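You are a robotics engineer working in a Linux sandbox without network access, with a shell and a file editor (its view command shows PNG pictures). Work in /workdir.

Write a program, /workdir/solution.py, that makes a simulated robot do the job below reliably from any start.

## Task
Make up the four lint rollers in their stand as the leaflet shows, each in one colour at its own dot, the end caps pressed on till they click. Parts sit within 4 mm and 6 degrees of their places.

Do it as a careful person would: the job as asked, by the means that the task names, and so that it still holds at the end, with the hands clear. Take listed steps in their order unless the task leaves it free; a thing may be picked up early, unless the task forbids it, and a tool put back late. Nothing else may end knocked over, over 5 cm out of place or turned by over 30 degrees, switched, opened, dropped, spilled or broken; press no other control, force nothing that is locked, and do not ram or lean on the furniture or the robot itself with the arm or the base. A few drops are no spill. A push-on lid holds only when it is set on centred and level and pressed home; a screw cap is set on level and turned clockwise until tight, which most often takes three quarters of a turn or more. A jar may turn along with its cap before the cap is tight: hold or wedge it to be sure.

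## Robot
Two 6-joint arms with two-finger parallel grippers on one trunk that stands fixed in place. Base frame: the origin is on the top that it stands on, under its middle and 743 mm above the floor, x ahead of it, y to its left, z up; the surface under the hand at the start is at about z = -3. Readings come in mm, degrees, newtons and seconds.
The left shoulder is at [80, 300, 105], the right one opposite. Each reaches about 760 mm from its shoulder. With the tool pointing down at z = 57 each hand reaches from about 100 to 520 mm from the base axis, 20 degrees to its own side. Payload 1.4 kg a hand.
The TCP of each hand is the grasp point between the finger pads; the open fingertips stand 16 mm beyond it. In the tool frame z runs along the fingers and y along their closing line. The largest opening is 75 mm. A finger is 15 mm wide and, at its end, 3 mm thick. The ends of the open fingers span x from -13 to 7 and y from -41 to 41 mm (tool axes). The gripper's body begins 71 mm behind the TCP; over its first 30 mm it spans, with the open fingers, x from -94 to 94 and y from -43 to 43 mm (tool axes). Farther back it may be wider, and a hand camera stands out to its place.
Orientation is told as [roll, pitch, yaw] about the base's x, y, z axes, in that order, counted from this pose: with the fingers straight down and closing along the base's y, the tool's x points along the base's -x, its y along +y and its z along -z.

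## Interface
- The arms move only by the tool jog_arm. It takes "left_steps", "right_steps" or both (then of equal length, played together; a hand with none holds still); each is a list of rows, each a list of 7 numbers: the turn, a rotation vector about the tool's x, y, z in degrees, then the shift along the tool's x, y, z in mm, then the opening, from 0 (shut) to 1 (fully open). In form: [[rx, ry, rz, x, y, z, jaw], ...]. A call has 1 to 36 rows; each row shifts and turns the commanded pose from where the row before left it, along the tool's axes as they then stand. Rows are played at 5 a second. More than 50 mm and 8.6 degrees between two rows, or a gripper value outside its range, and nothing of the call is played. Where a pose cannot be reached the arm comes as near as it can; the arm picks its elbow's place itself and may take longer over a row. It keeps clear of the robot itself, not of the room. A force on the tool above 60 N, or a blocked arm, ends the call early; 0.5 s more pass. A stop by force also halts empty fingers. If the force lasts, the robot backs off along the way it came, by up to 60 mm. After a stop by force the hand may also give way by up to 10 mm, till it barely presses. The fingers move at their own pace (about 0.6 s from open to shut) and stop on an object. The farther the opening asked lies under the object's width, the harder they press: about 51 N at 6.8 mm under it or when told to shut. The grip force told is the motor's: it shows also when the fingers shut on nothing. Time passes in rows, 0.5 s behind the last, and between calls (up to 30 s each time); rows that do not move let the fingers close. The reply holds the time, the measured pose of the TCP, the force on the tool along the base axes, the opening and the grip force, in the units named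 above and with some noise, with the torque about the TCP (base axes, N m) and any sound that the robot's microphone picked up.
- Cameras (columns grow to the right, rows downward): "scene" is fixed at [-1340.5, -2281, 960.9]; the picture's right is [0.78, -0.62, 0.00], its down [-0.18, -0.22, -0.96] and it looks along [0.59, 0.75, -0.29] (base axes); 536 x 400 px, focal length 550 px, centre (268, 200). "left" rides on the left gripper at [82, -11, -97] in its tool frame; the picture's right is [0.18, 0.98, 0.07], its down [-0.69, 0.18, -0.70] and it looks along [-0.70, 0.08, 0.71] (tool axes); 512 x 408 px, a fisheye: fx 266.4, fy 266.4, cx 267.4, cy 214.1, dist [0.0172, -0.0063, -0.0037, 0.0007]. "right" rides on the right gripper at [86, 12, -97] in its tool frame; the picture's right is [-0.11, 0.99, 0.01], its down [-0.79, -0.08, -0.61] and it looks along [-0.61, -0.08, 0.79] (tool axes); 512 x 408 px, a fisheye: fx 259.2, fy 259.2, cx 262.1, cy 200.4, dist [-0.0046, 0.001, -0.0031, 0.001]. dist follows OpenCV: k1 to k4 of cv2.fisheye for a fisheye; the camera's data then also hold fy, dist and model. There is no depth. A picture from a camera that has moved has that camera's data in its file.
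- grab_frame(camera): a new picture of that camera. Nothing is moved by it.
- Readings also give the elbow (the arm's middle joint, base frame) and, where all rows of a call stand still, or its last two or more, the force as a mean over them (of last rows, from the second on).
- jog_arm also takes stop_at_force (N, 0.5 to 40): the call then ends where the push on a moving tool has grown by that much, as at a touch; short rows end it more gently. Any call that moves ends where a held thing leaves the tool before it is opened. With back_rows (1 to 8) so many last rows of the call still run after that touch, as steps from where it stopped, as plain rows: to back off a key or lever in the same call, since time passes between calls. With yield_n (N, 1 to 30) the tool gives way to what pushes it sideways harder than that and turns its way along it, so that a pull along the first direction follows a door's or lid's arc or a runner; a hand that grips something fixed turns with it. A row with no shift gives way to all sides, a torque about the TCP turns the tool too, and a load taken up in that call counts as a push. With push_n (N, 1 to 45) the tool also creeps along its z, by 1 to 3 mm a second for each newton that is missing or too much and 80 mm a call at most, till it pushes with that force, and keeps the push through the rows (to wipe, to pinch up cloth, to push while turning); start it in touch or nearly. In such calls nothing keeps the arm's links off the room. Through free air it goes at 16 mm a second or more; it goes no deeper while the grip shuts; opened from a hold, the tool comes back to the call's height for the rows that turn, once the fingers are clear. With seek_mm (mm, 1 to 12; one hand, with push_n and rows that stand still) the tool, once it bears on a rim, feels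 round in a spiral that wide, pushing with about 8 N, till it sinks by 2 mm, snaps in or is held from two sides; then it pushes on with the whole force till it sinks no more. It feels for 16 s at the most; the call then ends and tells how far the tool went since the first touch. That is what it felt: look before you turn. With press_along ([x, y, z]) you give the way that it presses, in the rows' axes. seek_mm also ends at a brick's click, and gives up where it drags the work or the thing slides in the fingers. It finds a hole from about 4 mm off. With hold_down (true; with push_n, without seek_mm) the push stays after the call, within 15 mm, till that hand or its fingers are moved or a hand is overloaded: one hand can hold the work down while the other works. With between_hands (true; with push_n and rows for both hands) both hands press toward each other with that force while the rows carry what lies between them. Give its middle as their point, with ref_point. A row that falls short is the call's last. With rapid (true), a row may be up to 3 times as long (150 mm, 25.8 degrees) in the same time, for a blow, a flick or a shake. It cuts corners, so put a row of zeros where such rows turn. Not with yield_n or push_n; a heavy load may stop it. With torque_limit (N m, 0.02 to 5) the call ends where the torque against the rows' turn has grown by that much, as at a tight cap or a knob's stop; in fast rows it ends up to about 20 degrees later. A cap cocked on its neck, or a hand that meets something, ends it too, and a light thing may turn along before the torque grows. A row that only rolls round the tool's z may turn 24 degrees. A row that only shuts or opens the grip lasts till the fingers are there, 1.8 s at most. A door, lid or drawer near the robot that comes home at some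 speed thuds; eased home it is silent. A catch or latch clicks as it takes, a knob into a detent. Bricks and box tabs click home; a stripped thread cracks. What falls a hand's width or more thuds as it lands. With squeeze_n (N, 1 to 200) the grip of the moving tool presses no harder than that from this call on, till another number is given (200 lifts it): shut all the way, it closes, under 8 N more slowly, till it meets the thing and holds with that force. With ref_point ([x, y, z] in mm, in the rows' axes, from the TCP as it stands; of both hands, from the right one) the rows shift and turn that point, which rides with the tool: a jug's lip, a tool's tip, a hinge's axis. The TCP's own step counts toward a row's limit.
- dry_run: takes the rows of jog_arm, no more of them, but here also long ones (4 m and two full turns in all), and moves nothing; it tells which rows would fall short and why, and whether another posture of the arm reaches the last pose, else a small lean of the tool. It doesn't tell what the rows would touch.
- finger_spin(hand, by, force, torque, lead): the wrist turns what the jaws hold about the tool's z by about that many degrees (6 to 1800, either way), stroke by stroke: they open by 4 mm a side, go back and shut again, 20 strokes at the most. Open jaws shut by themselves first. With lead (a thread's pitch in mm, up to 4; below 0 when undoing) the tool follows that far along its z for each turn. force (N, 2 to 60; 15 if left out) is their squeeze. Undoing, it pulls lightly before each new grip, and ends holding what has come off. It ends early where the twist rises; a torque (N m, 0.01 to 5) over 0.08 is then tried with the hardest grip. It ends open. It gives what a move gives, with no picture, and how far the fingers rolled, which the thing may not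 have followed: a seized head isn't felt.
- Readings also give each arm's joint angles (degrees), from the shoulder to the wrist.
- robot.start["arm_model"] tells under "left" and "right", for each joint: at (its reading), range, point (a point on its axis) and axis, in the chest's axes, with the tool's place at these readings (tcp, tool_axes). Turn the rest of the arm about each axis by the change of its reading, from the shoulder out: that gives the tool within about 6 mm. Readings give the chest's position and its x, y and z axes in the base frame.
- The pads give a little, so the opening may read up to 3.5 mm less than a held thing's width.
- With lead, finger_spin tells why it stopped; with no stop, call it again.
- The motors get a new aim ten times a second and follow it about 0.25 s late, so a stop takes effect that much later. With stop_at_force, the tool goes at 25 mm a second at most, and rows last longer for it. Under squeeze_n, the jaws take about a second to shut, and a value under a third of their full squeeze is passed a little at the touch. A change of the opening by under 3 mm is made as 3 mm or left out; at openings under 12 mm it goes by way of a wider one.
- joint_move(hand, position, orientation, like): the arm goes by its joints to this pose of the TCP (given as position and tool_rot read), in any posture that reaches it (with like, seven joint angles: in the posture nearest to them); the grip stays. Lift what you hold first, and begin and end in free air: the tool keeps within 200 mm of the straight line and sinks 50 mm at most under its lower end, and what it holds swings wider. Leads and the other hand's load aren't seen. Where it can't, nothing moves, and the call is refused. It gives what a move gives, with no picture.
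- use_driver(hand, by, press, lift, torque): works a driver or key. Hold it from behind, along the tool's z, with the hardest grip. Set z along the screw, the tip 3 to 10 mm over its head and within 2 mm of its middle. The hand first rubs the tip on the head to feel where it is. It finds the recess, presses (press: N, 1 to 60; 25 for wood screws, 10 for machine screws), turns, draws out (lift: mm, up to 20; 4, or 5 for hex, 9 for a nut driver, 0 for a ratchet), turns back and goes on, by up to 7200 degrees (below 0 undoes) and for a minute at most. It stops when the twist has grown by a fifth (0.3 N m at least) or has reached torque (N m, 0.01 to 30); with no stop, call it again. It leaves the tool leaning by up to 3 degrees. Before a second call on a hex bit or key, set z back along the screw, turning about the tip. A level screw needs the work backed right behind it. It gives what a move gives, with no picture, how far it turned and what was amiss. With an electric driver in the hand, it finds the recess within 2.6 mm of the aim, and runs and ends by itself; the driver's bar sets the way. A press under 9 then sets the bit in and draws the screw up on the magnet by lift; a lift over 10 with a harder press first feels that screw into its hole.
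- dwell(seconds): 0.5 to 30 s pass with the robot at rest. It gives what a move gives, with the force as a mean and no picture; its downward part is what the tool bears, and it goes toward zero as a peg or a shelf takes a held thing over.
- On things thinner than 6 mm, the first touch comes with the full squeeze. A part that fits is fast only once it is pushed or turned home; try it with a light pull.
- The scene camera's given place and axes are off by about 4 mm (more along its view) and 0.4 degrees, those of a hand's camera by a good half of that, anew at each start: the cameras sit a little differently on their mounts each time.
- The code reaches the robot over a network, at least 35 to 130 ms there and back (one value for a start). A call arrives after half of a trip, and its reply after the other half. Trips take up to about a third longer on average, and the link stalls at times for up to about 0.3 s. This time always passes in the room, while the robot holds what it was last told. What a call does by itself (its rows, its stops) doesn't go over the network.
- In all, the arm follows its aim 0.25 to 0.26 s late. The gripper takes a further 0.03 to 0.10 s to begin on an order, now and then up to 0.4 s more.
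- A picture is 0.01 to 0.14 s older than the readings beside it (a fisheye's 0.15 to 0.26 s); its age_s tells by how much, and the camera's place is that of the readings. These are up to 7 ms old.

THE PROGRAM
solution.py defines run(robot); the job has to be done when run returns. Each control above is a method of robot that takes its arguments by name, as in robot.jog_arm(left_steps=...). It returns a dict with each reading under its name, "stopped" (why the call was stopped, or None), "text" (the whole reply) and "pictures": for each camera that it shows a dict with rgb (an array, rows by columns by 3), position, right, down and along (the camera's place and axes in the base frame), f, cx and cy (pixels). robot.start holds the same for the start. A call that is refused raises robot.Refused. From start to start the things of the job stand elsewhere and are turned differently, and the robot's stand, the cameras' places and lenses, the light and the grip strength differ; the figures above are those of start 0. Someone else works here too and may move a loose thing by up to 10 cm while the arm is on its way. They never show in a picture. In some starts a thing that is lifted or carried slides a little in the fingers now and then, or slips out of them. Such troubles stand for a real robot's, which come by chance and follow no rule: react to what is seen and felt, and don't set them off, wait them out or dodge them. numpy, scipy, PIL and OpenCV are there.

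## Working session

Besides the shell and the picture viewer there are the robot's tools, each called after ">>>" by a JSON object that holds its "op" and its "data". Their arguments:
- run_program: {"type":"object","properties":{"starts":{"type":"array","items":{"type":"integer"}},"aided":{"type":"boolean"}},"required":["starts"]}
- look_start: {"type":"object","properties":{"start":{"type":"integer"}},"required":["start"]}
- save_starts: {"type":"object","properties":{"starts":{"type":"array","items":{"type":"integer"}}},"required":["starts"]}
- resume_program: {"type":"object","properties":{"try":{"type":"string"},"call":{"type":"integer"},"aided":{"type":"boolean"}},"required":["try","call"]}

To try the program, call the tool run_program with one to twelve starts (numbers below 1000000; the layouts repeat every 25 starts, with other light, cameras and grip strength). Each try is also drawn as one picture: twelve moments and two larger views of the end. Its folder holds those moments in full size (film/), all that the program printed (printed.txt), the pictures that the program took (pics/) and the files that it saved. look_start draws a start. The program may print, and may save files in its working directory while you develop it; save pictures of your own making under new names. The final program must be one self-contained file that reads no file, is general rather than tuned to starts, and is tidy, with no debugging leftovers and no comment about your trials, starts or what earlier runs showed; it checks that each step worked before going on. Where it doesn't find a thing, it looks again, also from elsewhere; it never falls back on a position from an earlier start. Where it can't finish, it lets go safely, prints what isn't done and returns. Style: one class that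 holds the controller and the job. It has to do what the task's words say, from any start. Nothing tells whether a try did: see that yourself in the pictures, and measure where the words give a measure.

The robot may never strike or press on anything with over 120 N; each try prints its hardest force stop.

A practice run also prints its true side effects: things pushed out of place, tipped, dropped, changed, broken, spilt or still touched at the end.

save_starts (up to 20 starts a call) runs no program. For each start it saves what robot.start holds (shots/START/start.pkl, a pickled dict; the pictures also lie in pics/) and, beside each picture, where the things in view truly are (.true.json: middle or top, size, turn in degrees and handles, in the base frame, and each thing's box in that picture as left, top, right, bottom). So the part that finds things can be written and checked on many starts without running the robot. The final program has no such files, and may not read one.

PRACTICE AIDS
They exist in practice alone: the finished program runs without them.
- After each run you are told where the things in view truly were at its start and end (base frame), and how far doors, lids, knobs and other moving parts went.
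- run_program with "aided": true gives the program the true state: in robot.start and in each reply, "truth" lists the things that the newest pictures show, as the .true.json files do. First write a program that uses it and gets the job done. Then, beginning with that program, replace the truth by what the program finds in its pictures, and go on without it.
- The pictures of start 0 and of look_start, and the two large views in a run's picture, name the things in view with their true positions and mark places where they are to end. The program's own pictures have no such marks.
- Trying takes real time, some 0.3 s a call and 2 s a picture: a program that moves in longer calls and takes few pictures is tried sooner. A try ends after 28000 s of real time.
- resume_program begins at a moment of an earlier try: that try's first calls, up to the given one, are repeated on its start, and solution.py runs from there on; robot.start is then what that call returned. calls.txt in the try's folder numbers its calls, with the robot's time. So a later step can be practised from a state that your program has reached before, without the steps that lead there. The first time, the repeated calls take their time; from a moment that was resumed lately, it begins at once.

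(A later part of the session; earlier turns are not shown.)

>>> {"op": "run_program", "data": {"starts": [114,115,116,117,118,119,122,123,124,109,110,112]}}

```text
start 114: the program ran to its end; ended at 2716 s after 1720 calls; force stops 0; side effects: none; picture: runs/040_start114/film.png
truly, at the start (base frame, mm): roller stand middle [251.0, -141.0, 19.0], turned -89.0 degrees; orange roller handle middle [387.0, -437.0, 23.0], turned -82.0 degrees; orange guard ring middle [357.0, -256.0, 3.0], turned 167.0 degrees; roller core middle [250.0, 225.0, 48.0], turned 146.0 degrees; sticky refill middle [462.0, 190.0, 48.0], turned -105.0 degrees; blue roller handle middle [372.0, -332.0, 23.0], turned -82.0 degrees; blue guard ring middle [360.0, -88.0, 3.0], turned -71.0 degrees; roller core middle [163.0, 162.0, 48.0], turned -156.0 degrees; sticky refill middle [318.0, 90.0, 48.0], turned 163.0 degrees; green roller handle middle [394.0, -487.0, 23.0], turned -82.0 degrees; green guard ring middle [374.0, 214.0, 3.0], turned 61.0 degrees; roller core middle [553.0, 114.0, 48.0], turned 141.0 degrees; sticky refill middle [380.0, -17.0, 48.0], turned -99.0 degrees; red roller handle middle [385.0, -395.0, 23.0], turned -89.0 degrees; red guard ring middle [111.0, 67.0, 3.0], turned -119.0 degrees; roller core middle [136.0, -30.0, 48.0], turned 28.0 degrees
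truly, at the end (base frame, mm): roller stand middle [251.0, -141.0, 19.0], turned -89.0 degrees; orange roller handle middle [256.0, -23.0, 114.0], turned -29.0 degrees; orange guard ring middle [256.0, -24.0, 104.0], turned 161.0 degrees; roller core middle [250.0, 225.0, 48.0], turned 146.0 degrees; sticky refill middle [256.0, -23.0, 159.0], turned -137.0 degrees; blue roller handle middle [258.0, -101.0, 114.0], turned 55.0 degrees; blue guard ring middle [258.0, -102.0, 104.0], turned -125.0 degrees; sticky refill middle [294.0, 120.0, 48.0], turned -178.0 degrees; green roller handle middle [476.0, 73.0, 41.0], turned 159.0 degrees; green guard ring middle [376.0, 216.0, 3.0], turned 62.0 degrees; sticky refill middle [318.0, 161.0, 48.0], turned -16.0 degrees; red roller handle middle [262.0, -257.0, 114.0], turned -53.0 degrees; red guard ring middle [262.0, -258.0, 104.0], turned 118.0 degrees; roller core middle [136.0, -30.0, 48.0], turned 28.0 degrees; sticky refill middle [232.0, 68.0, 48.0], turned -8.0 degrees; orange end cap middle [256.0, -23.0, 218.0], turned -107.0 degrees
Setback: stopped in row 5 (right hand): the held thing left the tool; the commanded pose is now the measured one
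Setback: a pose is out of the right arm's reach
Setback: the right arm was held up on its way
Setback: the right arm was held up on its way
Setback: the right arm was held up on its way
Setback: the right arm was held up on its way
Setback: the green handle is not where it was
Setback: the right arm was held up on its way
Setback: the hand does not get to the blue ring
Setback: the right arm was held up on its way
Setback: the hand does not get to the blue ring
Setback: stopped in row 3 (right hand): the held thing left the tool; the commanded pose is now the measured one
All four rollers are made up.

start 115: the program ran to its end; ended at 1457 s after 1060 calls; force stops 0; side effects: none; picture: runs/040_start115/film.png
truly, at the start (base frame, mm): roller stand middle [211.0, -145.0, 11.0], turned 94.0 degrees; orange roller handle middle [352.0, -452.0, 15.0], turned -90.0 degrees; orange guard ring middle [348.0, -274.0, -4.0], turned -95.0 degrees; roller core middle [166.0, 59.0, 39.0], turned 176.0 degrees; sticky refill middle [221.0, 234.0, 39.0], turned 126.0 degrees; blue roller handle middle [352.0, -353.0, 15.0], turned -90.0 degrees; blue guard ring middle [360.0, -94.0, -4.0], turned -106.0 degrees; roller core middle [369.0, 291.0, 39.0], turned 19.0 degrees; sticky refill middle [398.0, 110.0, 39.0], turned 74.0 degrees; green roller handle middle [352.0, -501.0, 15.0], turned -90.0 degrees; green guard ring middle [308.0, 135.0, -4.0], turned 94.0 degrees; roller core middle [467.0, 76.0, 39.0], turned -43.0 degrees; sticky refill middle [535.0, 192.0, 39.0], turned 126.0 degrees; red roller handle middle [352.0, -403.0, 15.0], turned -90.0 degrees; red guard ring middle [337.0, -173.0, -4.0], turned -67.0 degrees; roller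 core middle [314.0, 280.0, 39.0], turned 106.0 degrees
truly, at the end (base frame, mm): roller stand middle [211.0, -145.0, 11.0], turned 94.0 degrees; orange roller handle middle [211.0, -257.0, 102.0], turned -55.0 degrees; orange guard ring middle [212.0, -258.0, 93.0], turned -162.0 degrees; sticky refill middle [194.0, -35.0, 145.0], turned 123.0 degrees; blue roller handle middle [206.0, -183.0, 102.0], turned -78.0 degrees; blue guard ring middle [205.0, -183.0, 93.0], turned -149.0 degrees; sticky refill middle [212.0, -257.0, 145.0], turned 43.0 degrees; green roller handle middle [200.0, -109.0, 102.0], turned -69.0 degrees; green guard ring middle [200.0, -109.0, 93.0], turned 49.0 degrees; sticky refill middle [205.0, -183.0, 145.0], turned 72.0 degrees; red roller handle middle [195.0, -34.0, 102.0], turned -50.0 degrees; red guard ring middle [195.0, -35.0, 93.0], turned -52.0 degrees; sticky refill middle [201.0, -109.0, 145.0], turned 108.0 degrees; orange end cap middle [211.0, -257.0, 202.0], turned 39.0 degrees; blue end cap middle [206.0, -183.0, 202.0], turned 72.0 degrees; green end cap middle [200.0, -109.0, 202.0], turned 121.0 degrees
Setback: stopped in row 3 (right hand): the held thing left the tool; the commanded pose is now the measured one
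Setback: the hand does not get to the orange ring
All four rollers are made up.

start 116: the program ran to its end; ended at 1491 s after 1099 calls; force stops 0; side effects: none; picture: runs/040_start116/film.png
truly, at the start (base frame, mm): roller stand middle [185.0, -58.0, 13.0], turned 95.0 degrees; orange roller handle middle [420.0, -444.0, 17.0], turned -85.0 degrees; orange guard ring middle [390.0, -220.0, -2.0], turned -93.0 degrees; roller core middle [260.0, 103.0, 41.0], turned 21.0 degrees; sticky refill middle [283.0, 276.0, 42.0], turned -90.0 degrees; blue roller handle middle [403.0, -344.0, 17.0], turned -85.0 degrees; blue guard ring middle [354.0, -136.0, -2.0], turned 168.0 degrees; roller core middle [134.0, 206.0, 41.0], turned 12.0 degrees; sticky refill middle [395.0, 347.0, 42.0], turned -32.0 degrees; green roller handle middle [424.0, -494.0, 17.0], turned -85.0 degrees; green guard ring middle [347.0, 169.0, -2.0], turned 44.0 degrees; roller core middle [317.0, -53.0, 41.0], turned -138.0 degrees; sticky refill middle [397.0, 269.0, 42.0], turned -86.0 degrees; red roller handle middle [416.0, -395.0, 17.0], turned -85.0 degrees; red guard ring middle [92.0, -139.0, -2.0], turned 6.0 degrees; roller core middle [428.0, 84.0, 41.0], turned 114.0 degrees
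truly, at the end (base frame, mm): roller stand middle [185.0, -58.0, 13.0], turned 95.0 degrees; orange roller handle middle [188.0, -172.0, 105.0], turned -84.0 degrees; orange guard ring middle [188.0, -171.0, 96.0], turned -72.0 degrees; sticky refill middle [188.0, -171.0, 149.0], turned -121.0 degrees; blue roller handle middle [181.0, -96.0, 105.0], turned -99.0 degrees; blue guard ring middle [181.0, -97.0, 96.0], turned 131.0 degrees; sticky refill middle [174.0, -21.0, 149.0], turned -60.0 degrees; green roller handle middle [174.0, -21.0, 105.0], turned -63.0 degrees; green guard ring middle [174.0, -22.0, 96.0], turned 6.0 degrees; sticky refill middle [168.0, 53.0, 149.0], turned -146.0 degrees; red roller handle middle [168.0, 55.0, 105.0], turned -25.0 degrees; red guard ring middle [168.0, 54.0, 96.0], turned 39.0 degrees; sticky refill middle [181.0, -97.0, 149.0], turned 43.0 degrees; orange end cap middle [188.0, -172.0, 206.0], turned 85.0 degrees; blue end cap middle [181.0, -96.0, 206.0], turned 131.0 degrees; green end cap middle [174.0, -21.0, 206.0], turned 87.0 degrees
Setback: stopped in row 6 (right hand): the held thing left the tool; the commanded pose is now the measured one
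Setback: stopped in row 6 (right hand): the held thing left the tool; the commanded pose is now the measured one
All four rollers are made up.

start 117: the program ran to its end; ended at 1264 s after 956 calls; force stops 0; side effects: none; picture: runs/040_start117/film.png
truly, at the start (base frame, mm): roller stand middle [251.0, 57.0, 16.0], turned -83.0 degrees; orange roller handle middle [327.0, -289.0, 20.0], turned -83.0 degrees; orange guard ring middle [386.0, -66.0, 1.0], turned 164.0 degrees; roller core middle [152.0, 384.0, 43.0], turned 36.0 degrees; sticky refill middle [453.0, 163.0, 43.0], turned 162.0 degrees; blue roller handle middle [316.0, -191.0, 20.0], turned -84.0 degrees; blue guard ring middle [393.0, 306.0, 1.0], turned 87.0 degrees; roller core middle [672.0, 343.0, 43.0], turned -48.0 degrees; sticky refill middle [267.0, 301.0, 43.0], turned 151.0 degrees; green roller handle middle [330.0, -337.0, 20.0], turned -83.0 degrees; green guard ring middle [299.0, 417.0, 1.0], turned -56.0 degrees; roller core middle [334.0, 253.0, 43.0], turned 79.0 degrees; sticky refill middle [479.0, 431.0, 43.0], turned 100.0 degrees; red roller handle middle [321.0, -240.0, 20.0], turned -83.0 degrees; red guard ring middle [406.0, 34.0, 1.0], turned 163.0 degrees; roller core middle [653.0, 257.0, 43.0], turned -19.0 degrees
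truly, at the end (base frame, mm): roller stand middle [252.0, 57.0, 16.0], turned -83.0 degrees; orange roller handle middle [246.0, 167.0, 104.0], turned -13.0 degrees; orange guard ring middle [246.0, 166.0, 96.0], turned -157.0 degrees; roller core middle [245.0, 167.0, 147.0], turned -80.0 degrees; sticky refill middle [245.0, 166.0, 147.0], turned 141.0 degrees; blue roller handle middle [255.0, 94.0, 104.0], turned -31.0 degrees; blue guard ring middle [255.0, 94.0, 96.0], turned 161.0 degrees; sticky refill middle [272.0, -50.0, 147.0], turned 57.0 degrees; green roller handle middle [264.0, 22.0, 104.0], turned -72.0 degrees; green guard ring middle [264.0, 22.0, 96.0], turned -149.0 degrees; sticky refill middle [254.0, 94.0, 147.0], turned 26.0 degrees; red roller handle middle [272.0, -51.0, 104.0], turned -66.0 degrees; red guard ring middle [272.0, -51.0, 96.0], turned 135.0 degrees; sticky refill middle [263.0, 22.0, 147.0], turned 115.0 degrees; orange end cap middle [246.0, 167.0, 202.0], turned 72.0 degrees; blue end cap middle [255.0, 94.0, 202.0], turned 152.0 degrees
All four rollers are made up.

start 118: the program ran to its end; ended at 1446 s after 1050 calls; force stops 0; side effects: none; picture: runs/040_start118/film.png
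truly, at the start (base frame, mm): roller stand middle [198.0, -112.0, 16.0], turned -96.0 degrees; orange roller handle middle [309.0, -459.0, 21.0], turned -95.0 degrees; orange guard ring middle [352.0, -233.0, 1.0], turned -100.0 degrees; roller core middle [313.0, 177.0, 46.0], turned 56.0 degrees; sticky refill middle [426.0, -5.0, 46.0], turned 31.0 degrees; blue roller handle middle [319.0, -354.0, 21.0], turned -95.0 degrees; blue guard ring middle [345.0, -72.0, 1.0], turned -74.0 degrees; roller core middle [112.0, 64.0, 46.0], turned 157.0 degrees; sticky refill middle [458.0, 201.0, 46.0], turned -91.0 degrees; green roller handle middle [305.0, -511.0, 21.0], turned -95.0 degrees; green guard ring middle [355.0, 95.0, 1.0], turned -97.0 degrees; roller core middle [239.0, 180.0, 46.0], turned 88.0 degrees; sticky refill middle [406.0, 242.0, 46.0], turned -100.0 degrees; red roller handle middle [314.0, -406.0, 21.0], turned -95.0 degrees; red guard ring middle [362.0, -164.0, 1.0], turned -104.0 degrees; roller core middle [146.0, 245.0, 46.0], turned 126.0 degrees
truly, at the end (base frame, mm): roller stand middle [198.0, -112.0, 16.0], turned -96.0 degrees; orange roller handle middle [218.0, 5.0, 112.0], turned -38.0 degrees; orange guard ring middle [219.0, 5.0, 103.0], turned -90.0 degrees; sticky refill middle [192.0, -230.0, 158.0], turned 14.0 degrees; blue roller handle middle [210.0, -73.0, 112.0], turned -65.0 degrees; blue guard ring middle [211.0, -74.0, 103.0], turned -75.0 degrees; roller core middle [210.0, -73.0, 158.0], turned 149.0 degrees; sticky refill middle [209.0, -73.0, 158.0], turned -152.0 degrees; green roller handle middle [202.0, -152.0, 112.0], turned -30.0 degrees; green guard ring middle [202.0, -152.0, 103.0], turned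 -145.0 degrees; sticky refill middle [201.0, -153.0, 158.0], turned -163.0 degrees; red roller handle middle [193.0, -230.0, 112.0], turned -48.0 degrees; red guard ring middle [194.0, -230.0, 103.0], turned -125.0 degrees; roller core middle [218.0, 5.0, 158.0], turned 89.0 degrees; sticky refill middle [219.0, 5.0, 158.0], turned 44.0 degrees; orange end cap middle [218.0, 5.0, 218.0], turned 57.0 degrees
All four rollers are made up.

start 119: the program ran to its end; ended at 1709 s after 1200 calls; force stops 0; side effects: none; picture: runs/040_start119/film.png
truly, at the start (base frame, mm): roller stand middle [213.0, -155.0, 19.0], turned -92.0 degrees; orange roller handle middle [311.0, -486.0, 23.0], turned -92.0 degrees; orange guard ring middle [311.0, -270.0, 4.0], turned 46.0 degrees; roller core middle [118.0, 3.0, 48.0], turned -91.0 degrees; sticky refill middle [364.0, 272.0, 48.0], turned 35.0 degrees; blue roller handle middle [314.0, -385.0, 23.0], turned -92.0 degrees; blue guard ring middle [194.0, 151.0, 4.0], turned -34.0 degrees; roller core middle [288.0, 68.0, 48.0], turned 3.0 degrees; sticky refill middle [387.0, 19.0, 48.0], turned -13.0 degrees; green roller handle middle [309.0, -539.0, 23.0], turned -92.0 degrees; roller core middle [273.0, 262.0, 48.0], turned -73.0 degrees; sticky refill middle [23.0, 107.0, 48.0], turned 176.0 degrees; red roller handle middle [313.0, -437.0, 23.0], turned -92.0 degrees; red guard ring middle [296.0, -193.0, 4.0], turned -89.0 degrees; roller core middle [583.0, 141.0, 48.0], turned 131.0 degrees; sticky refill middle [443.0, 87.0, 48.0], turned -24.0 degrees
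truly, at the end (base frame, mm): roller stand middle [213.0, -154.0, 19.0], turned -92.0 degrees; orange roller handle middle [226.0, -40.0, 112.0], turned -63.0 degrees; orange guard ring middle [226.0, -40.0, 103.0], turned 70.0 degrees; sticky refill middle [219.0, -193.0, 157.0], turned -41.0 degrees; blue roller handle middle [223.0, -116.0, 112.0], turned -83.0 degrees; blue guard ring middle [223.0, -117.0, 103.0], turned -13.0 degrees; sticky refill middle [217.0, -271.0, 157.0], turned -67.0 degrees; green roller handle middle [219.0, -193.0, 112.0], turned -42.0 degrees; green guard ring middle [220.0, -194.0, 103.0], turned -108.0 degrees; sticky refill middle [227.0, -41.0, 157.0], turned -165.0 degrees; red roller handle middle [216.0, -270.0, 112.0], turned -51.0 degrees; red guard ring middle [217.0, -270.0, 103.0], turned -153.0 degrees; sticky refill middle [222.0, -118.0, 157.0], turned -64.0 degrees; orange end cap middle [226.0, -40.0, 215.0], turned 174.0 degrees; blue end cap middle [223.0, -116.0, 215.0], turned 111.0 degrees; green end cap middle [219.0, -193.0, 215.0], turned 72.0 degrees
Setback: the grey refill can't be brought to its seat as it is held
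All four rollers are made up.

start 122: the program ran to its end; ended at 1463 s after 1046 calls; force stops 0; side effects: none; picture: runs/040_start122/film.png
truly, at the start (base frame, mm): roller stand middle [237.0, -126.0, 14.0], turned -89.0 degrees; orange roller handle middle [335.0, -458.0, 19.0], turned -85.0 degrees; orange guard ring middle [334.0, -241.0, -1.0], turned -44.0 degrees; roller core middle [202.0, 90.0, 44.0], turned 136.0 degrees; sticky refill middle [267.0, 283.0, 44.0], turned -36.0 degrees; blue roller handle middle [326.0, -354.0, 19.0], turned -85.0 degrees; blue guard ring middle [282.0, 99.0, -1.0], turned 170.0 degrees; roller core middle [164.0, 186.0, 44.0], turned -29.0 degrees; sticky refill middle [107.0, 97.0, 44.0], turned 53.0 degrees; green roller handle middle [340.0, -512.0, 19.0], turned -85.0 degrees; green guard ring middle [58.0, -147.0, -1.0], turned -92.0 degrees; roller core middle [227.0, 200.0, 44.0], turned 152.0 degrees; sticky refill middle [380.0, 82.0, 44.0], turned 126.0 degrees; red roller handle middle [331.0, -408.0, 19.0], turned -85.0 degrees; red guard ring middle [399.0, -45.0, -1.0], turned -55.0 degrees; roller core middle [389.0, 161.0, 44.0], turned 124.0 degrees
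truly, at the end (base frame, mm): roller stand middle [237.0, -126.0, 14.0], turned -89.0 degrees; orange roller handle middle [243.0, -8.0, 110.0], turned -58.0 degrees; orange guard ring middle [243.0, -8.0, 100.0], turned -14.0 degrees; sticky refill middle [248.0, -244.0, 156.0], turned -70.0 degrees; blue roller handle middle [245.0, -87.0, 110.0], turned -79.0 degrees; blue guard ring middle [245.0, -88.0, 100.0], turned -152.0 degrees; sticky refill middle [243.0, -9.0, 156.0], turned 29.0 degrees; green roller handle middle [246.0, -166.0, 110.0], turned -111.0 degrees; green guard ring middle [246.0, -166.0, 100.0], turned -99.0 degrees; sticky refill middle [245.0, -166.0, 156.0], turned 91.0 degrees; red roller handle middle [247.0, -244.0, 110.0], turned -4.0 degrees; red guard ring middle [248.0, -244.0, 100.0], turned -141.0 degrees; sticky refill middle [245.0, -87.0, 156.0], turned -179.0 degrees; orange end cap middle [243.0, -8.0, 215.0], turned -180.0 degrees; blue end cap middle [245.0, -87.0, 215.0], turned -165.0 degrees; green end cap middle [246.0, -166.0, 215.0], turned 74.0 degrees
Setback: the green ring is not where it was
All four rollers are made up.

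start 123: the program ran to its end; ended at 1398 s after 1026 calls; force stops 0; side effects: none; picture: runs/040_start123/film.png
truly, at the start (base frame, mm): roller stand middle [254.0, -112.0, 17.0], turned -84.0 degrees; orange roller handle middle [384.0, -419.0, 21.0], turned -76.0 degrees; orange guard ring middle [114.0, -175.0, 0.0], turned -3.0 degrees; roller core middle [520.0, 132.0, 47.0], turned 91.0 degrees; sticky refill middle [138.0, 51.0, 48.0], turned 71.0 degrees; blue roller handle middle [357.0, -313.0, 21.0], turned -76.0 degrees; blue guard ring middle [379.0, -68.0, 0.0], turned -81.0 degrees; roller core middle [391.0, 216.0, 47.0], turned -39.0 degrees; sticky refill middle [318.0, 99.0, 48.0], turned -5.0 degrees; green roller handle middle [397.0, -470.0, 21.0], turned -76.0 degrees; green guard ring middle [237.0, 153.0, 0.0], turned -108.0 degrees; roller core middle [520.0, 269.0, 47.0], turned -93.0 degrees; sticky refill middle [401.0, 108.0, 48.0], turned -51.0 degrees; red roller handle middle [370.0, -364.0, 21.0], turned -76.0 degrees; red guard ring middle [365.0, -216.0, 0.0], turned -81.0 degrees; roller core middle [36.0, 106.0, 47.0], turned -30.0 degrees
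truly, at the end (base frame, mm): roller stand middle [254.0, -112.0, 17.0], turned -84.0 degrees; orange roller handle middle [250.0, 11.0, 116.0], turned -54.0 degrees; orange guard ring middle [250.0, 11.0, 106.0], turned 64.0 degrees; sticky refill middle [273.0, -234.0, 164.0], turned 18.0 degrees; blue roller handle middle [258.0, -71.0, 116.0], turned -63.0 degrees; blue guard ring middle [258.0, -70.0, 106.0], turned -39.0 degrees; sticky refill middle [267.0, -153.0, 164.0], turned -36.0 degrees; green roller handle middle [266.0, -152.0, 116.0], turned -71.0 degrees; green guard ring middle [266.0, -153.0, 106.0], turned -86.0 degrees; sticky refill middle [258.0, -71.0, 164.0], turned -88.0 degrees; red roller handle middle [274.0, -234.0, 116.0], turned -47.0 degrees; red guard ring middle [273.0, -234.0, 106.0], turned -159.0 degrees; sticky refill middle [250.0, 10.0, 164.0], turned -45.0 degrees; orange end cap middle [250.0, 11.0, 226.0], turned 93.0 degrees; blue end cap middle [258.0, -71.0, 226.0], turned 129.0 degrees; green end cap middle [266.0, -152.0, 226.0], turned 101.0 degrees
Setback: the grey refill can't be brought to its seat as it is held
All four rollers are made up.

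start 124: the program ran to its end; ended at 914 s after 646 calls; force stops 0; side effects: none; picture: runs/040_start124/film.png
truly, at the start (base frame, mm): roller stand middle [172.0, -4.0, 21.0], turned 105.0 degrees; orange roller handle middle [381.0, -329.0, 25.0], turned -88.0 degrees; orange guard ring middle [338.0, -137.0, 5.0], turned 177.0 degrees; roller core middle [199.0, 240.0, 51.0], turned 118.0 degrees; sticky refill middle [474.0, 221.0, 51.0], turned -86.0 degrees; blue roller handle middle [377.0, -221.0, 25.0], turned -88.0 degrees; blue guard ring middle [346.0, 100.0, 5.0], turned -159.0 degrees; roller core middle [389.0, 213.0, 51.0], turned -137.0 degrees; sticky refill middle [552.0, 244.0, 51.0], turned 78.0 degrees; green roller handle middle [383.0, -381.0, 25.0], turned -88.0 degrees; green guard ring middle [652.0, 252.0, 5.0], turned -40.0 degrees; sticky refill middle [365.0, 396.0, 51.0], turned 148.0 degrees; red roller handle middle [379.0, -275.0, 25.0], turned -88.0 degrees; red guard ring middle [376.0, -32.0, 5.0], turned -95.0 degrees; roller core middle [304.0, 219.0, 51.0], turned -84.0 degrees; sticky refill middle [456.0, 376.0, 51.0], turned 2.0 degrees
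truly, at the end (base frame, mm): roller stand middle [172.0, -4.0, 21.0], turned 105.0 degrees; orange roller handle middle [195.0, -123.0, 119.0], turned -16.0 degrees; orange guard ring middle [195.0, -123.0, 109.0], turned -165.0 degrees; roller core middle [134.0, 112.0, 166.0], turned 102.0 degrees; sticky refill middle [474.0, 221.0, 51.0], turned -86.0 degrees; blue roller handle middle [174.0, -45.0, 119.0], turned -53.0 degrees; blue guard ring middle [174.0, -45.0, 109.0], turned 180.0 degrees; roller core middle [153.0, 33.0, 166.0], turned 153.0 degrees; sticky refill middle [336.0, 14.0, 51.0], turned 9.0 degrees; green roller handle middle [153.0, 33.0, 119.0], turned -42.0 degrees; green guard ring middle [154.0, 33.0, 109.0], turned -92.0 degrees; roller core middle [145.0, 340.0, 51.0], turned -61.0 degrees; sticky refill middle [365.0, 396.0, 51.0], turned 148.0 degrees; red roller handle middle [133.0, 111.0, 119.0], turned -4.0 degrees; red guard ring middle [133.0, 112.0, 109.0], turned -108.0 degrees; roller core middle [174.0, -45.0, 166.0], turned -115.0 degrees
Setback: neither arm can bring the grey core to its place
Setback: neither arm can bring the grey core to its place
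Setback: neither arm can bring the grey core to its place
Setback: neither arm can bring the grey core to its place
Setback: neither arm can bring the grey core to its place
Setback: neither arm can bring the grey core to its place
Setback: neither arm can bring the grey core to its place
Setback: neither arm can bring the grey core to its place
Setback: neither arm can bring the grey core to its place
Setback: neither arm can bring the grey core to its place
Setback: neither arm can bring the grey core to its place
Setback: neither arm can bring the grey core to its place
Setback: neither arm can bring the grey core to its place
Setback: neither arm can bring the grey core to its place
Setback: neither arm can bring the grey core to its place
Setback: neither arm can bring the grey core to its place
Setback: neither arm can bring the grey core to its place
Stopped: neither arm can bring the grey core to its place
Not done: no core at orange; no refill at red, orange, green, blue; no cap at red, orange, green, blue

start 109: the program ran to its end; ended at 1700 s after 1195 calls; force stops 0; side effects: none; picture: runs/040_start109/film.png
truly, at the start (base frame, mm): roller stand middle [277.0, -86.0, 19.0], turned -82.0 degrees; orange roller handle middle [400.0, -430.0, 24.0], turned -87.0 degrees; orange guard ring middle [172.0, -284.0, 5.0], turned 32.0 degrees; roller core middle [237.0, 144.0, 48.0], turned 156.0 degrees; sticky refill middle [357.0, 105.0, 48.0], turned 34.0 degrees; blue roller handle middle [394.0, -331.0, 24.0], turned -86.0 degrees; blue guard ring middle [510.0, 199.0, 5.0], turned 159.0 degrees; roller core middle [397.0, -122.0, 48.0], turned -157.0 degrees; sticky refill middle [656.0, 204.0, 48.0], turned -49.0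 degrees; green roller handle middle [403.0, -481.0, 24.0], turned -86.0 degrees; roller core middle [166.0, 54.0, 48.0], turned -93.0 degrees; sticky refill middle [445.0, 330.0, 48.0], turned -49.0 degrees; red roller handle middle [397.0, -380.0, 24.0], turned -87.0 degrees; red guard ring middle [383.0, 231.0, 5.0], turned -45.0 degrees; roller core middle [319.0, 150.0, 48.0], turned 95.0 degrees; sticky refill middle [271.0, 230.0, 48.0], turned 148.0 degrees
truly, at the end (base frame, mm): roller stand middle [277.0, -86.0, 19.0], turned -82.0 degrees; orange roller handle middle [269.0, 27.0, 111.0], turned -65.0 degrees; orange guard ring middle [270.0, 27.0, 102.0], turned 166.0 degrees; roller core middle [290.0, -122.0, 154.0], turned 110.0 degrees; sticky refill middle [280.0, -47.0, 155.0], turned -7.0 degrees; blue roller handle middle [280.0, -48.0, 111.0], turned -67.0 degrees; blue guard ring middle [280.0, -47.0, 102.0], turned 98.0 degrees; roller core middle [300.0, -196.0, 154.0], turned 160.0 degrees; sticky refill middle [269.0, 26.0, 155.0], turned -86.0 degrees; green roller handle middle [290.0, -122.0, 111.0], turned -102.0 degrees; green guard ring middle [290.0, -122.0, 102.0], turned 160.0 degrees; sticky refill middle [290.0, -122.0, 155.0], turned -113.0 degrees; red roller handle middle [300.0, -196.0, 111.0], turned -128.0 degrees; red guard ring middle [301.0, -196.0, 102.0], turned -169.0 degrees; sticky refill middle [299.0, -197.0, 155.0], turned 127.0 degrees; orange end cap middle [269.0, 27.0, 211.0], turned -33.0 degrees
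Setback: the green ring is not where it was
All four rollers are made up.

start 110: the program ran to its end; ended at 1296 s after 961 calls; force stops 0; side effects: none; picture: runs/040_start110/film.png
truly, at the start (base frame, mm): roller stand middle [248.0, -102.0, 15.0], turned -91.0 degrees; orange roller handle middle [291.0, -426.0, 19.0], turned -84.0 degrees; orange guard ring middle [438.0, -146.0, 0.0], turned -70.0 degrees; roller core middle [342.0, 94.0, 44.0], turned 84.0 degrees; sticky refill middle [305.0, 210.0, 44.0], turned -175.0 degrees; blue roller handle middle [284.0, -324.0, 19.0], turned -84.0 degrees; blue guard ring middle [156.0, -198.0, 0.0], turned -170.0 degrees; roller core middle [217.0, 196.0, 44.0], turned 93.0 degrees; sticky refill middle [400.0, 183.0, 44.0], turned -111.0 degrees; green roller handle middle [285.0, -469.0, 19.0], turned -77.0 degrees; green guard ring middle [123.0, 5.0, 0.0], turned -148.0 degrees; roller core middle [470.0, 122.0, 44.0], turned -140.0 degrees; sticky refill middle [569.0, 122.0, 44.0], turned 125.0 degrees; red roller handle middle [285.0, -375.0, 19.0], turned -84.0 degrees; red guard ring middle [261.0, 123.0, 0.0], turned -36.0 degrees; roller core middle [392.0, 294.0, 44.0], turned -162.0 degrees
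truly, at the end (base frame, mm): roller stand middle [248.0, -102.0, 15.0], turned -91.0 degrees; orange roller handle middle [259.0, 13.0, 108.0], turned -19.0 degrees; orange guard ring middle [258.0, 13.0, 99.0], turned -75.0 degrees; sticky refill middle [255.0, -218.0, 153.0], turned 163.0 degrees; blue roller handle middle [257.0, -64.0, 108.0], turned -40.0 degrees; blue guard ring middle [258.0, -64.0, 99.0], turned -102.0 degrees; sticky refill middle [257.0, -65.0, 153.0], turned -159.0 degrees; green roller handle middle [255.0, -141.0, 108.0], turned -96.0 degrees; green guard ring middle [256.0, -141.0, 99.0], turned 130.0 degrees; sticky refill middle [259.0, 13.0, 153.0], turned 88.0 degrees; red roller handle middle [254.0, -218.0, 108.0], turned -99.0 degrees; red guard ring middle [254.0, -218.0, 99.0], turned -59.0 degrees; sticky refill middle [256.0, -141.0, 153.0], turned -39.0 degrees; orange end cap middle [259.0, 13.0, 211.0], turned 168.0 degrees; blue end cap middle [257.0, -64.0, 211.0], turned -9.0 degrees; green end cap middle [255.0, -141.0, 211.0], turned 101.0 degrees
All four rollers are made up.

start 112: the program ran to its end; ended at 1352 s after 986 calls; force stops 0; side effects: none; picture: runs/040_start112/film.png
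truly, at the start (base frame, mm): roller stand middle [271.0, -114.0, 16.0], turned -91.0 degrees; orange roller handle middle [364.0, -428.0, 20.0], turned -97.0 degrees; orange guard ring middle [376.0, -228.0, 1.0], turned -88.0 degrees; roller core middle [166.0, -60.0, 45.0], turned 125.0 degrees; sticky refill middle [439.0, 95.0, 45.0], turned 15.0 degrees; blue roller handle middle [377.0, -326.0, 20.0], turned -97.0 degrees; blue guard ring middle [127.0, 2.0, 1.0], turned 131.0 degrees; roller core middle [153.0, 169.0, 45.0], turned -80.0 degrees; sticky refill middle [415.0, 3.0, 45.0], turned -60.0 degrees; green roller handle middle [358.0, -477.0, 20.0], turned -97.0 degrees; green guard ring middle [456.0, -85.0, 1.0], turned 53.0 degrees; roller core middle [390.0, 200.0, 45.0], turned 73.0 degrees; sticky refill middle [476.0, 318.0, 45.0], turned 108.0 degrees; red roller handle middle [371.0, -375.0, 20.0], turned -97.0 degrees; red guard ring middle [273.0, 110.0, 1.0], turned 145.0 degrees; roller core middle [266.0, 259.0, 45.0], turned 3.0 degrees
truly, at the end (base frame, mm): roller stand middle [271.0, -114.0, 16.0], turned -91.0 degrees; orange roller handle middle [280.0, 2.0, 110.0], turned -9.0 degrees; orange guard ring middle [281.0, 1.0, 101.0], turned -110.0 degrees; sticky refill middle [280.0, 1.0, 155.0], turned -9.0 degrees; blue roller handle middle [280.0, -75.0, 110.0], turned -33.0 degrees; blue guard ring middle [280.0, -75.0, 101.0], turned -160.0 degrees; sticky refill middle [278.0, -229.0, 155.0], turned -103.0 degrees; green roller handle middle [279.0, -152.0, 110.0], turned -83.0 degrees; green guard ring middle [279.0, -152.0, 101.0], turned 25.0 degrees; sticky refill middle [280.0, -152.0, 155.0], turned 27.0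 degrees; red roller handle middle [278.0, -229.0, 110.0], turned -60.0 degrees; red guard ring middle [279.0, -230.0, 100.0], turned 141.0 degrees; sticky refill middle [280.0, -76.0, 155.0], turned 121.0 degrees; orange end cap middle [280.0, 2.0, 213.0], turned 106.0 degrees; blue end cap middle [280.0, -75.0, 213.0], turned 148.0 degrees; green end cap middle [279.0, -152.0, 213.0], turned 143.0 degrees
All four rollers are made up.
```

```bash
cd /workdir && ls runs | tail -15 && cat lg.sh && cat why.py && tail -60 runs/040_start124/log.txt | cut -c1-220
```

```text
037_start96
038_start46
039_start46
040_start109
040_start110
040_start112
040_start114
040_start115
040_start116
040_start117
040_start118
040_start119
040_start122
040_start123
040_start124
#!/bin/bash
for d in /workdir/runs/$1_start*; do echo "== ${d##*/} $(grep -E 'SURVEY|END' $d/log.txt | cut -c1-100 | tr '\n' ' ') moves $(grep -c MOVE $d/log.txt) pushes $(awk '/PRESS/{n=0} / push /{n++} /snap|click/{printf "%d ",n+1}' $d/log.txt)"; grep -E 'SETB|!!|Error|DROP|FOUND' $d/log.txt | grep -v -E 'heard: snap$|has slipped out|heard: thud' | sed "s/array//g; s/'carry_out', //g; s/; the commanded pose is now the measured one//; s/, approached as far as the arm can//" | cut -c1-170 | head -${2:-12}; done
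"""why.py run:n : each fit in a picture"""
from show import *
for d,n in items(sys.argv[1:]):
    j,v=at(d,n);old=j.fit_outline;o=[]
    def f(view,t,s):
        r=old(view,t,s)
        if r and r.share>0.25: o.append('%s%s(%s) %.2f/%.2f/%d S%.0f'%(t.colour[0],t.kind,t.seat[1][0] if t.seat else t.rest[0],r.support,r.share,r.count,j.surprise(*r.measurement)))
        return r
    j.fit_outline=f;P={t.slot:j.pose(t) for t in j.located()};e=v.arm.errors.copy();j.study(v);print(n,v.arm.hand,v.p.round(),v.arm.q.round(),'; '.join(o))
    print('   moved',*['%s%s %s %.1f'%(t.colour[0],t.kind,(j.pose(t)[0]-P[t.slot][0]).round(1),S.angle_between(j.pose(t)[1][:,2],P[t.slot][1][:,2])) for t in j.located() if S.length(j.pose(t)[0]-P[t.slot][0])>1],'play',v.arm.errors[S.PLAY],'off',v.arm.errors[S.OFFSET],'mount',v.arm.errors[S.MOUNT])
600   look left seen 12 missed
601   look right seen 13 missed
601     over mouth -110.6 [-0.43 -0.09]
601     over mouth -110.6 [-0.43 -0.09]
601  placed 0.4196578504505642 [-0.43 -0.09  0.  ] tilt 0.6
601 MOVE t=842 real=1105 gcore3 right ('core', 'red') merit 3.9 lean 50 h 91 slide 0 [186. 242.   2.] [80. -2. 10. 32. -1. -0.]
607   look right seen 8 missed
608    glide [187.4 231.7 101.8] err [ 3.2 -0.9 -1. ] F [-1.6, -5.6, -1.1]
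609    glide [187.4 231.7 101.8] err [-0.6  0.5  0.4] F [1.6, 1.6, 0.0]
611   look right seen 4 missed
612    glide [186.1 242.3  92.8] err [ 0.4 -0.  -0. ] F [-1.6, -5.5, -0.7]
613  jaws [ 0 25] 36.7 22.3
614    glide [187.7 245.4 142.2] err [0.2 1.5 2. ] F [0.3, 1.2, -1.1]
616   look right seen 4 missed ('| held', True) [74.8   0.88 57.37] [-0.77 -0.01 -0.63]
620   look right seen 4 missed ('| held', True) [75.07  0.96 57.02] [-0.78 -0.01 -0.62]
622    glide [125.4 113.7 331.4] err [-0.5  1.2 -0.2] F [0.6, 2.8, 4.3]
624   look right seen 4 missed ('| held', True) [75.13  0.96 57.01] [-0.79 -0.01 -0.62]
625   look left seen 3 missed ('| held', None) [75.13  0.96 57.  ] [-0.79 -0.01 -0.62]
626    glide [121.3 114.  333.4] err [-0.2  1.5 -1.5] F [1.1, 1.9, 1.1]
627    glide [125.3 113.4 325.4] err [-2.3  1.  -0.1] F [-0.6, 3.0, 3.8]
627     over mouth 2.9 [-2.37  0.93]
628    glide [121.3 114.  333.4] err [ 1.6 -0.6  1.1] F [-0.4, -2.8, -5.1]
629    glide [126.5 112.9 325.4] err [-1.3  0.5  0.4] F [-1.0, 3.4, 3.8]
629     over mouth 3.4 [0.3  0.43]
629     over mouth 3.4 [0.3  0.43]
630    glide [125.2 113.5 311.4] err [-0.   0.6  0.1] F [0.9, 3.0, 3.4]
630     over mouth -10.9 [0.19 1.58]
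631   look right seen 4 missed ('| held', True) [75.14  1.   57.01] [-0.79 -0.01 -0.62]
632   look left seen 3 missed ('| held', None) [75.14  1.   57.  ] [-0.79 -0.01 -0.62]
632     over mouth -11.2 [0.17 1.34]
632     over mouth -11.2 [0.17 1.34]
633    glide [125.2 113.3 300.4] err [0.4 0.2 1. ] F [0.6, 3.8, 2.6]
634    glide [125.2 113.3 270.4] err [0.6 0.6 0.6] F [0.0, 2.2, 2.5]
635    glide [125.2 113.2 240.4] err [ 0.5  0.4 -0.1] F [1.1, 2.6, 2.5]
636    glide [125.2 113.2 210.4] err [0.1 0.7 1.8] F [0.5, 3.7, 2.2]
637  jaws [53.92] 53.7 0.3
638    glide [117.   64.  252.6] err [ 0.8  0.2 -1.2] F [0.3, 0.7, -3.0]
640   look left seen 3 missed
641   look right seen 8 missed
641     over mouth -111.0 [0.17 0.67]
641     over mouth -111.0 [0.17 0.67]
641  placed 0.06323635387063327 [0.17 0.67 0.  ] tilt 1.6
641 FOUND GIVE UP core ['orange'] neither arm can bring the grey core to its place
641 FOUND GIVE UP core ['orange'] neither arm can bring the grey core to its place
641 FOUND GIVE UP core ['orange'] neither arm can bring the grey core to its place
641 FOUND GIVE UP core ['orange'] neither arm can bring the grey core to its place
641 FOUND GIVE UP core ['orange'] neither arm can bring the grey core to its place
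641 FOUND GIVE UP core ['orange'] neither arm can bring the grey core to its place
641 FOUND GIVE UP core ['orange'] neither arm can bring the grey core to its place
641 FOUND GIVE UP core ['orange'] neither arm can bring the grey core to its place
641 FOUND GIVE UP core ['orange'] neither arm can bring the grey core to its place
641 FOUND GIVE UP core ['orange'] neither arm can bring the grey core to its place
641 FOUND GIVE UP core ['orange'] neither arm can bring the grey core to its place
641 FOUND GIVE UP core ['orange'] neither arm can bring the grey core to its place
641 FOUND GIVE UP core ['orange'] neither arm can bring the grey core to its place
641 FOUND GIVE UP core ['orange'] neither arm can bring the grey core to its place
641 FOUND GIVE UP core ['orange'] neither arm can bring the grey core to its place
641 FOUND GIVE UP core ['orange'] neither arm can bring the grey core to its place
641 FOUND GIVE UP core ['orange'] neither arm can bring the grey core to its place
646 END real=1202
```

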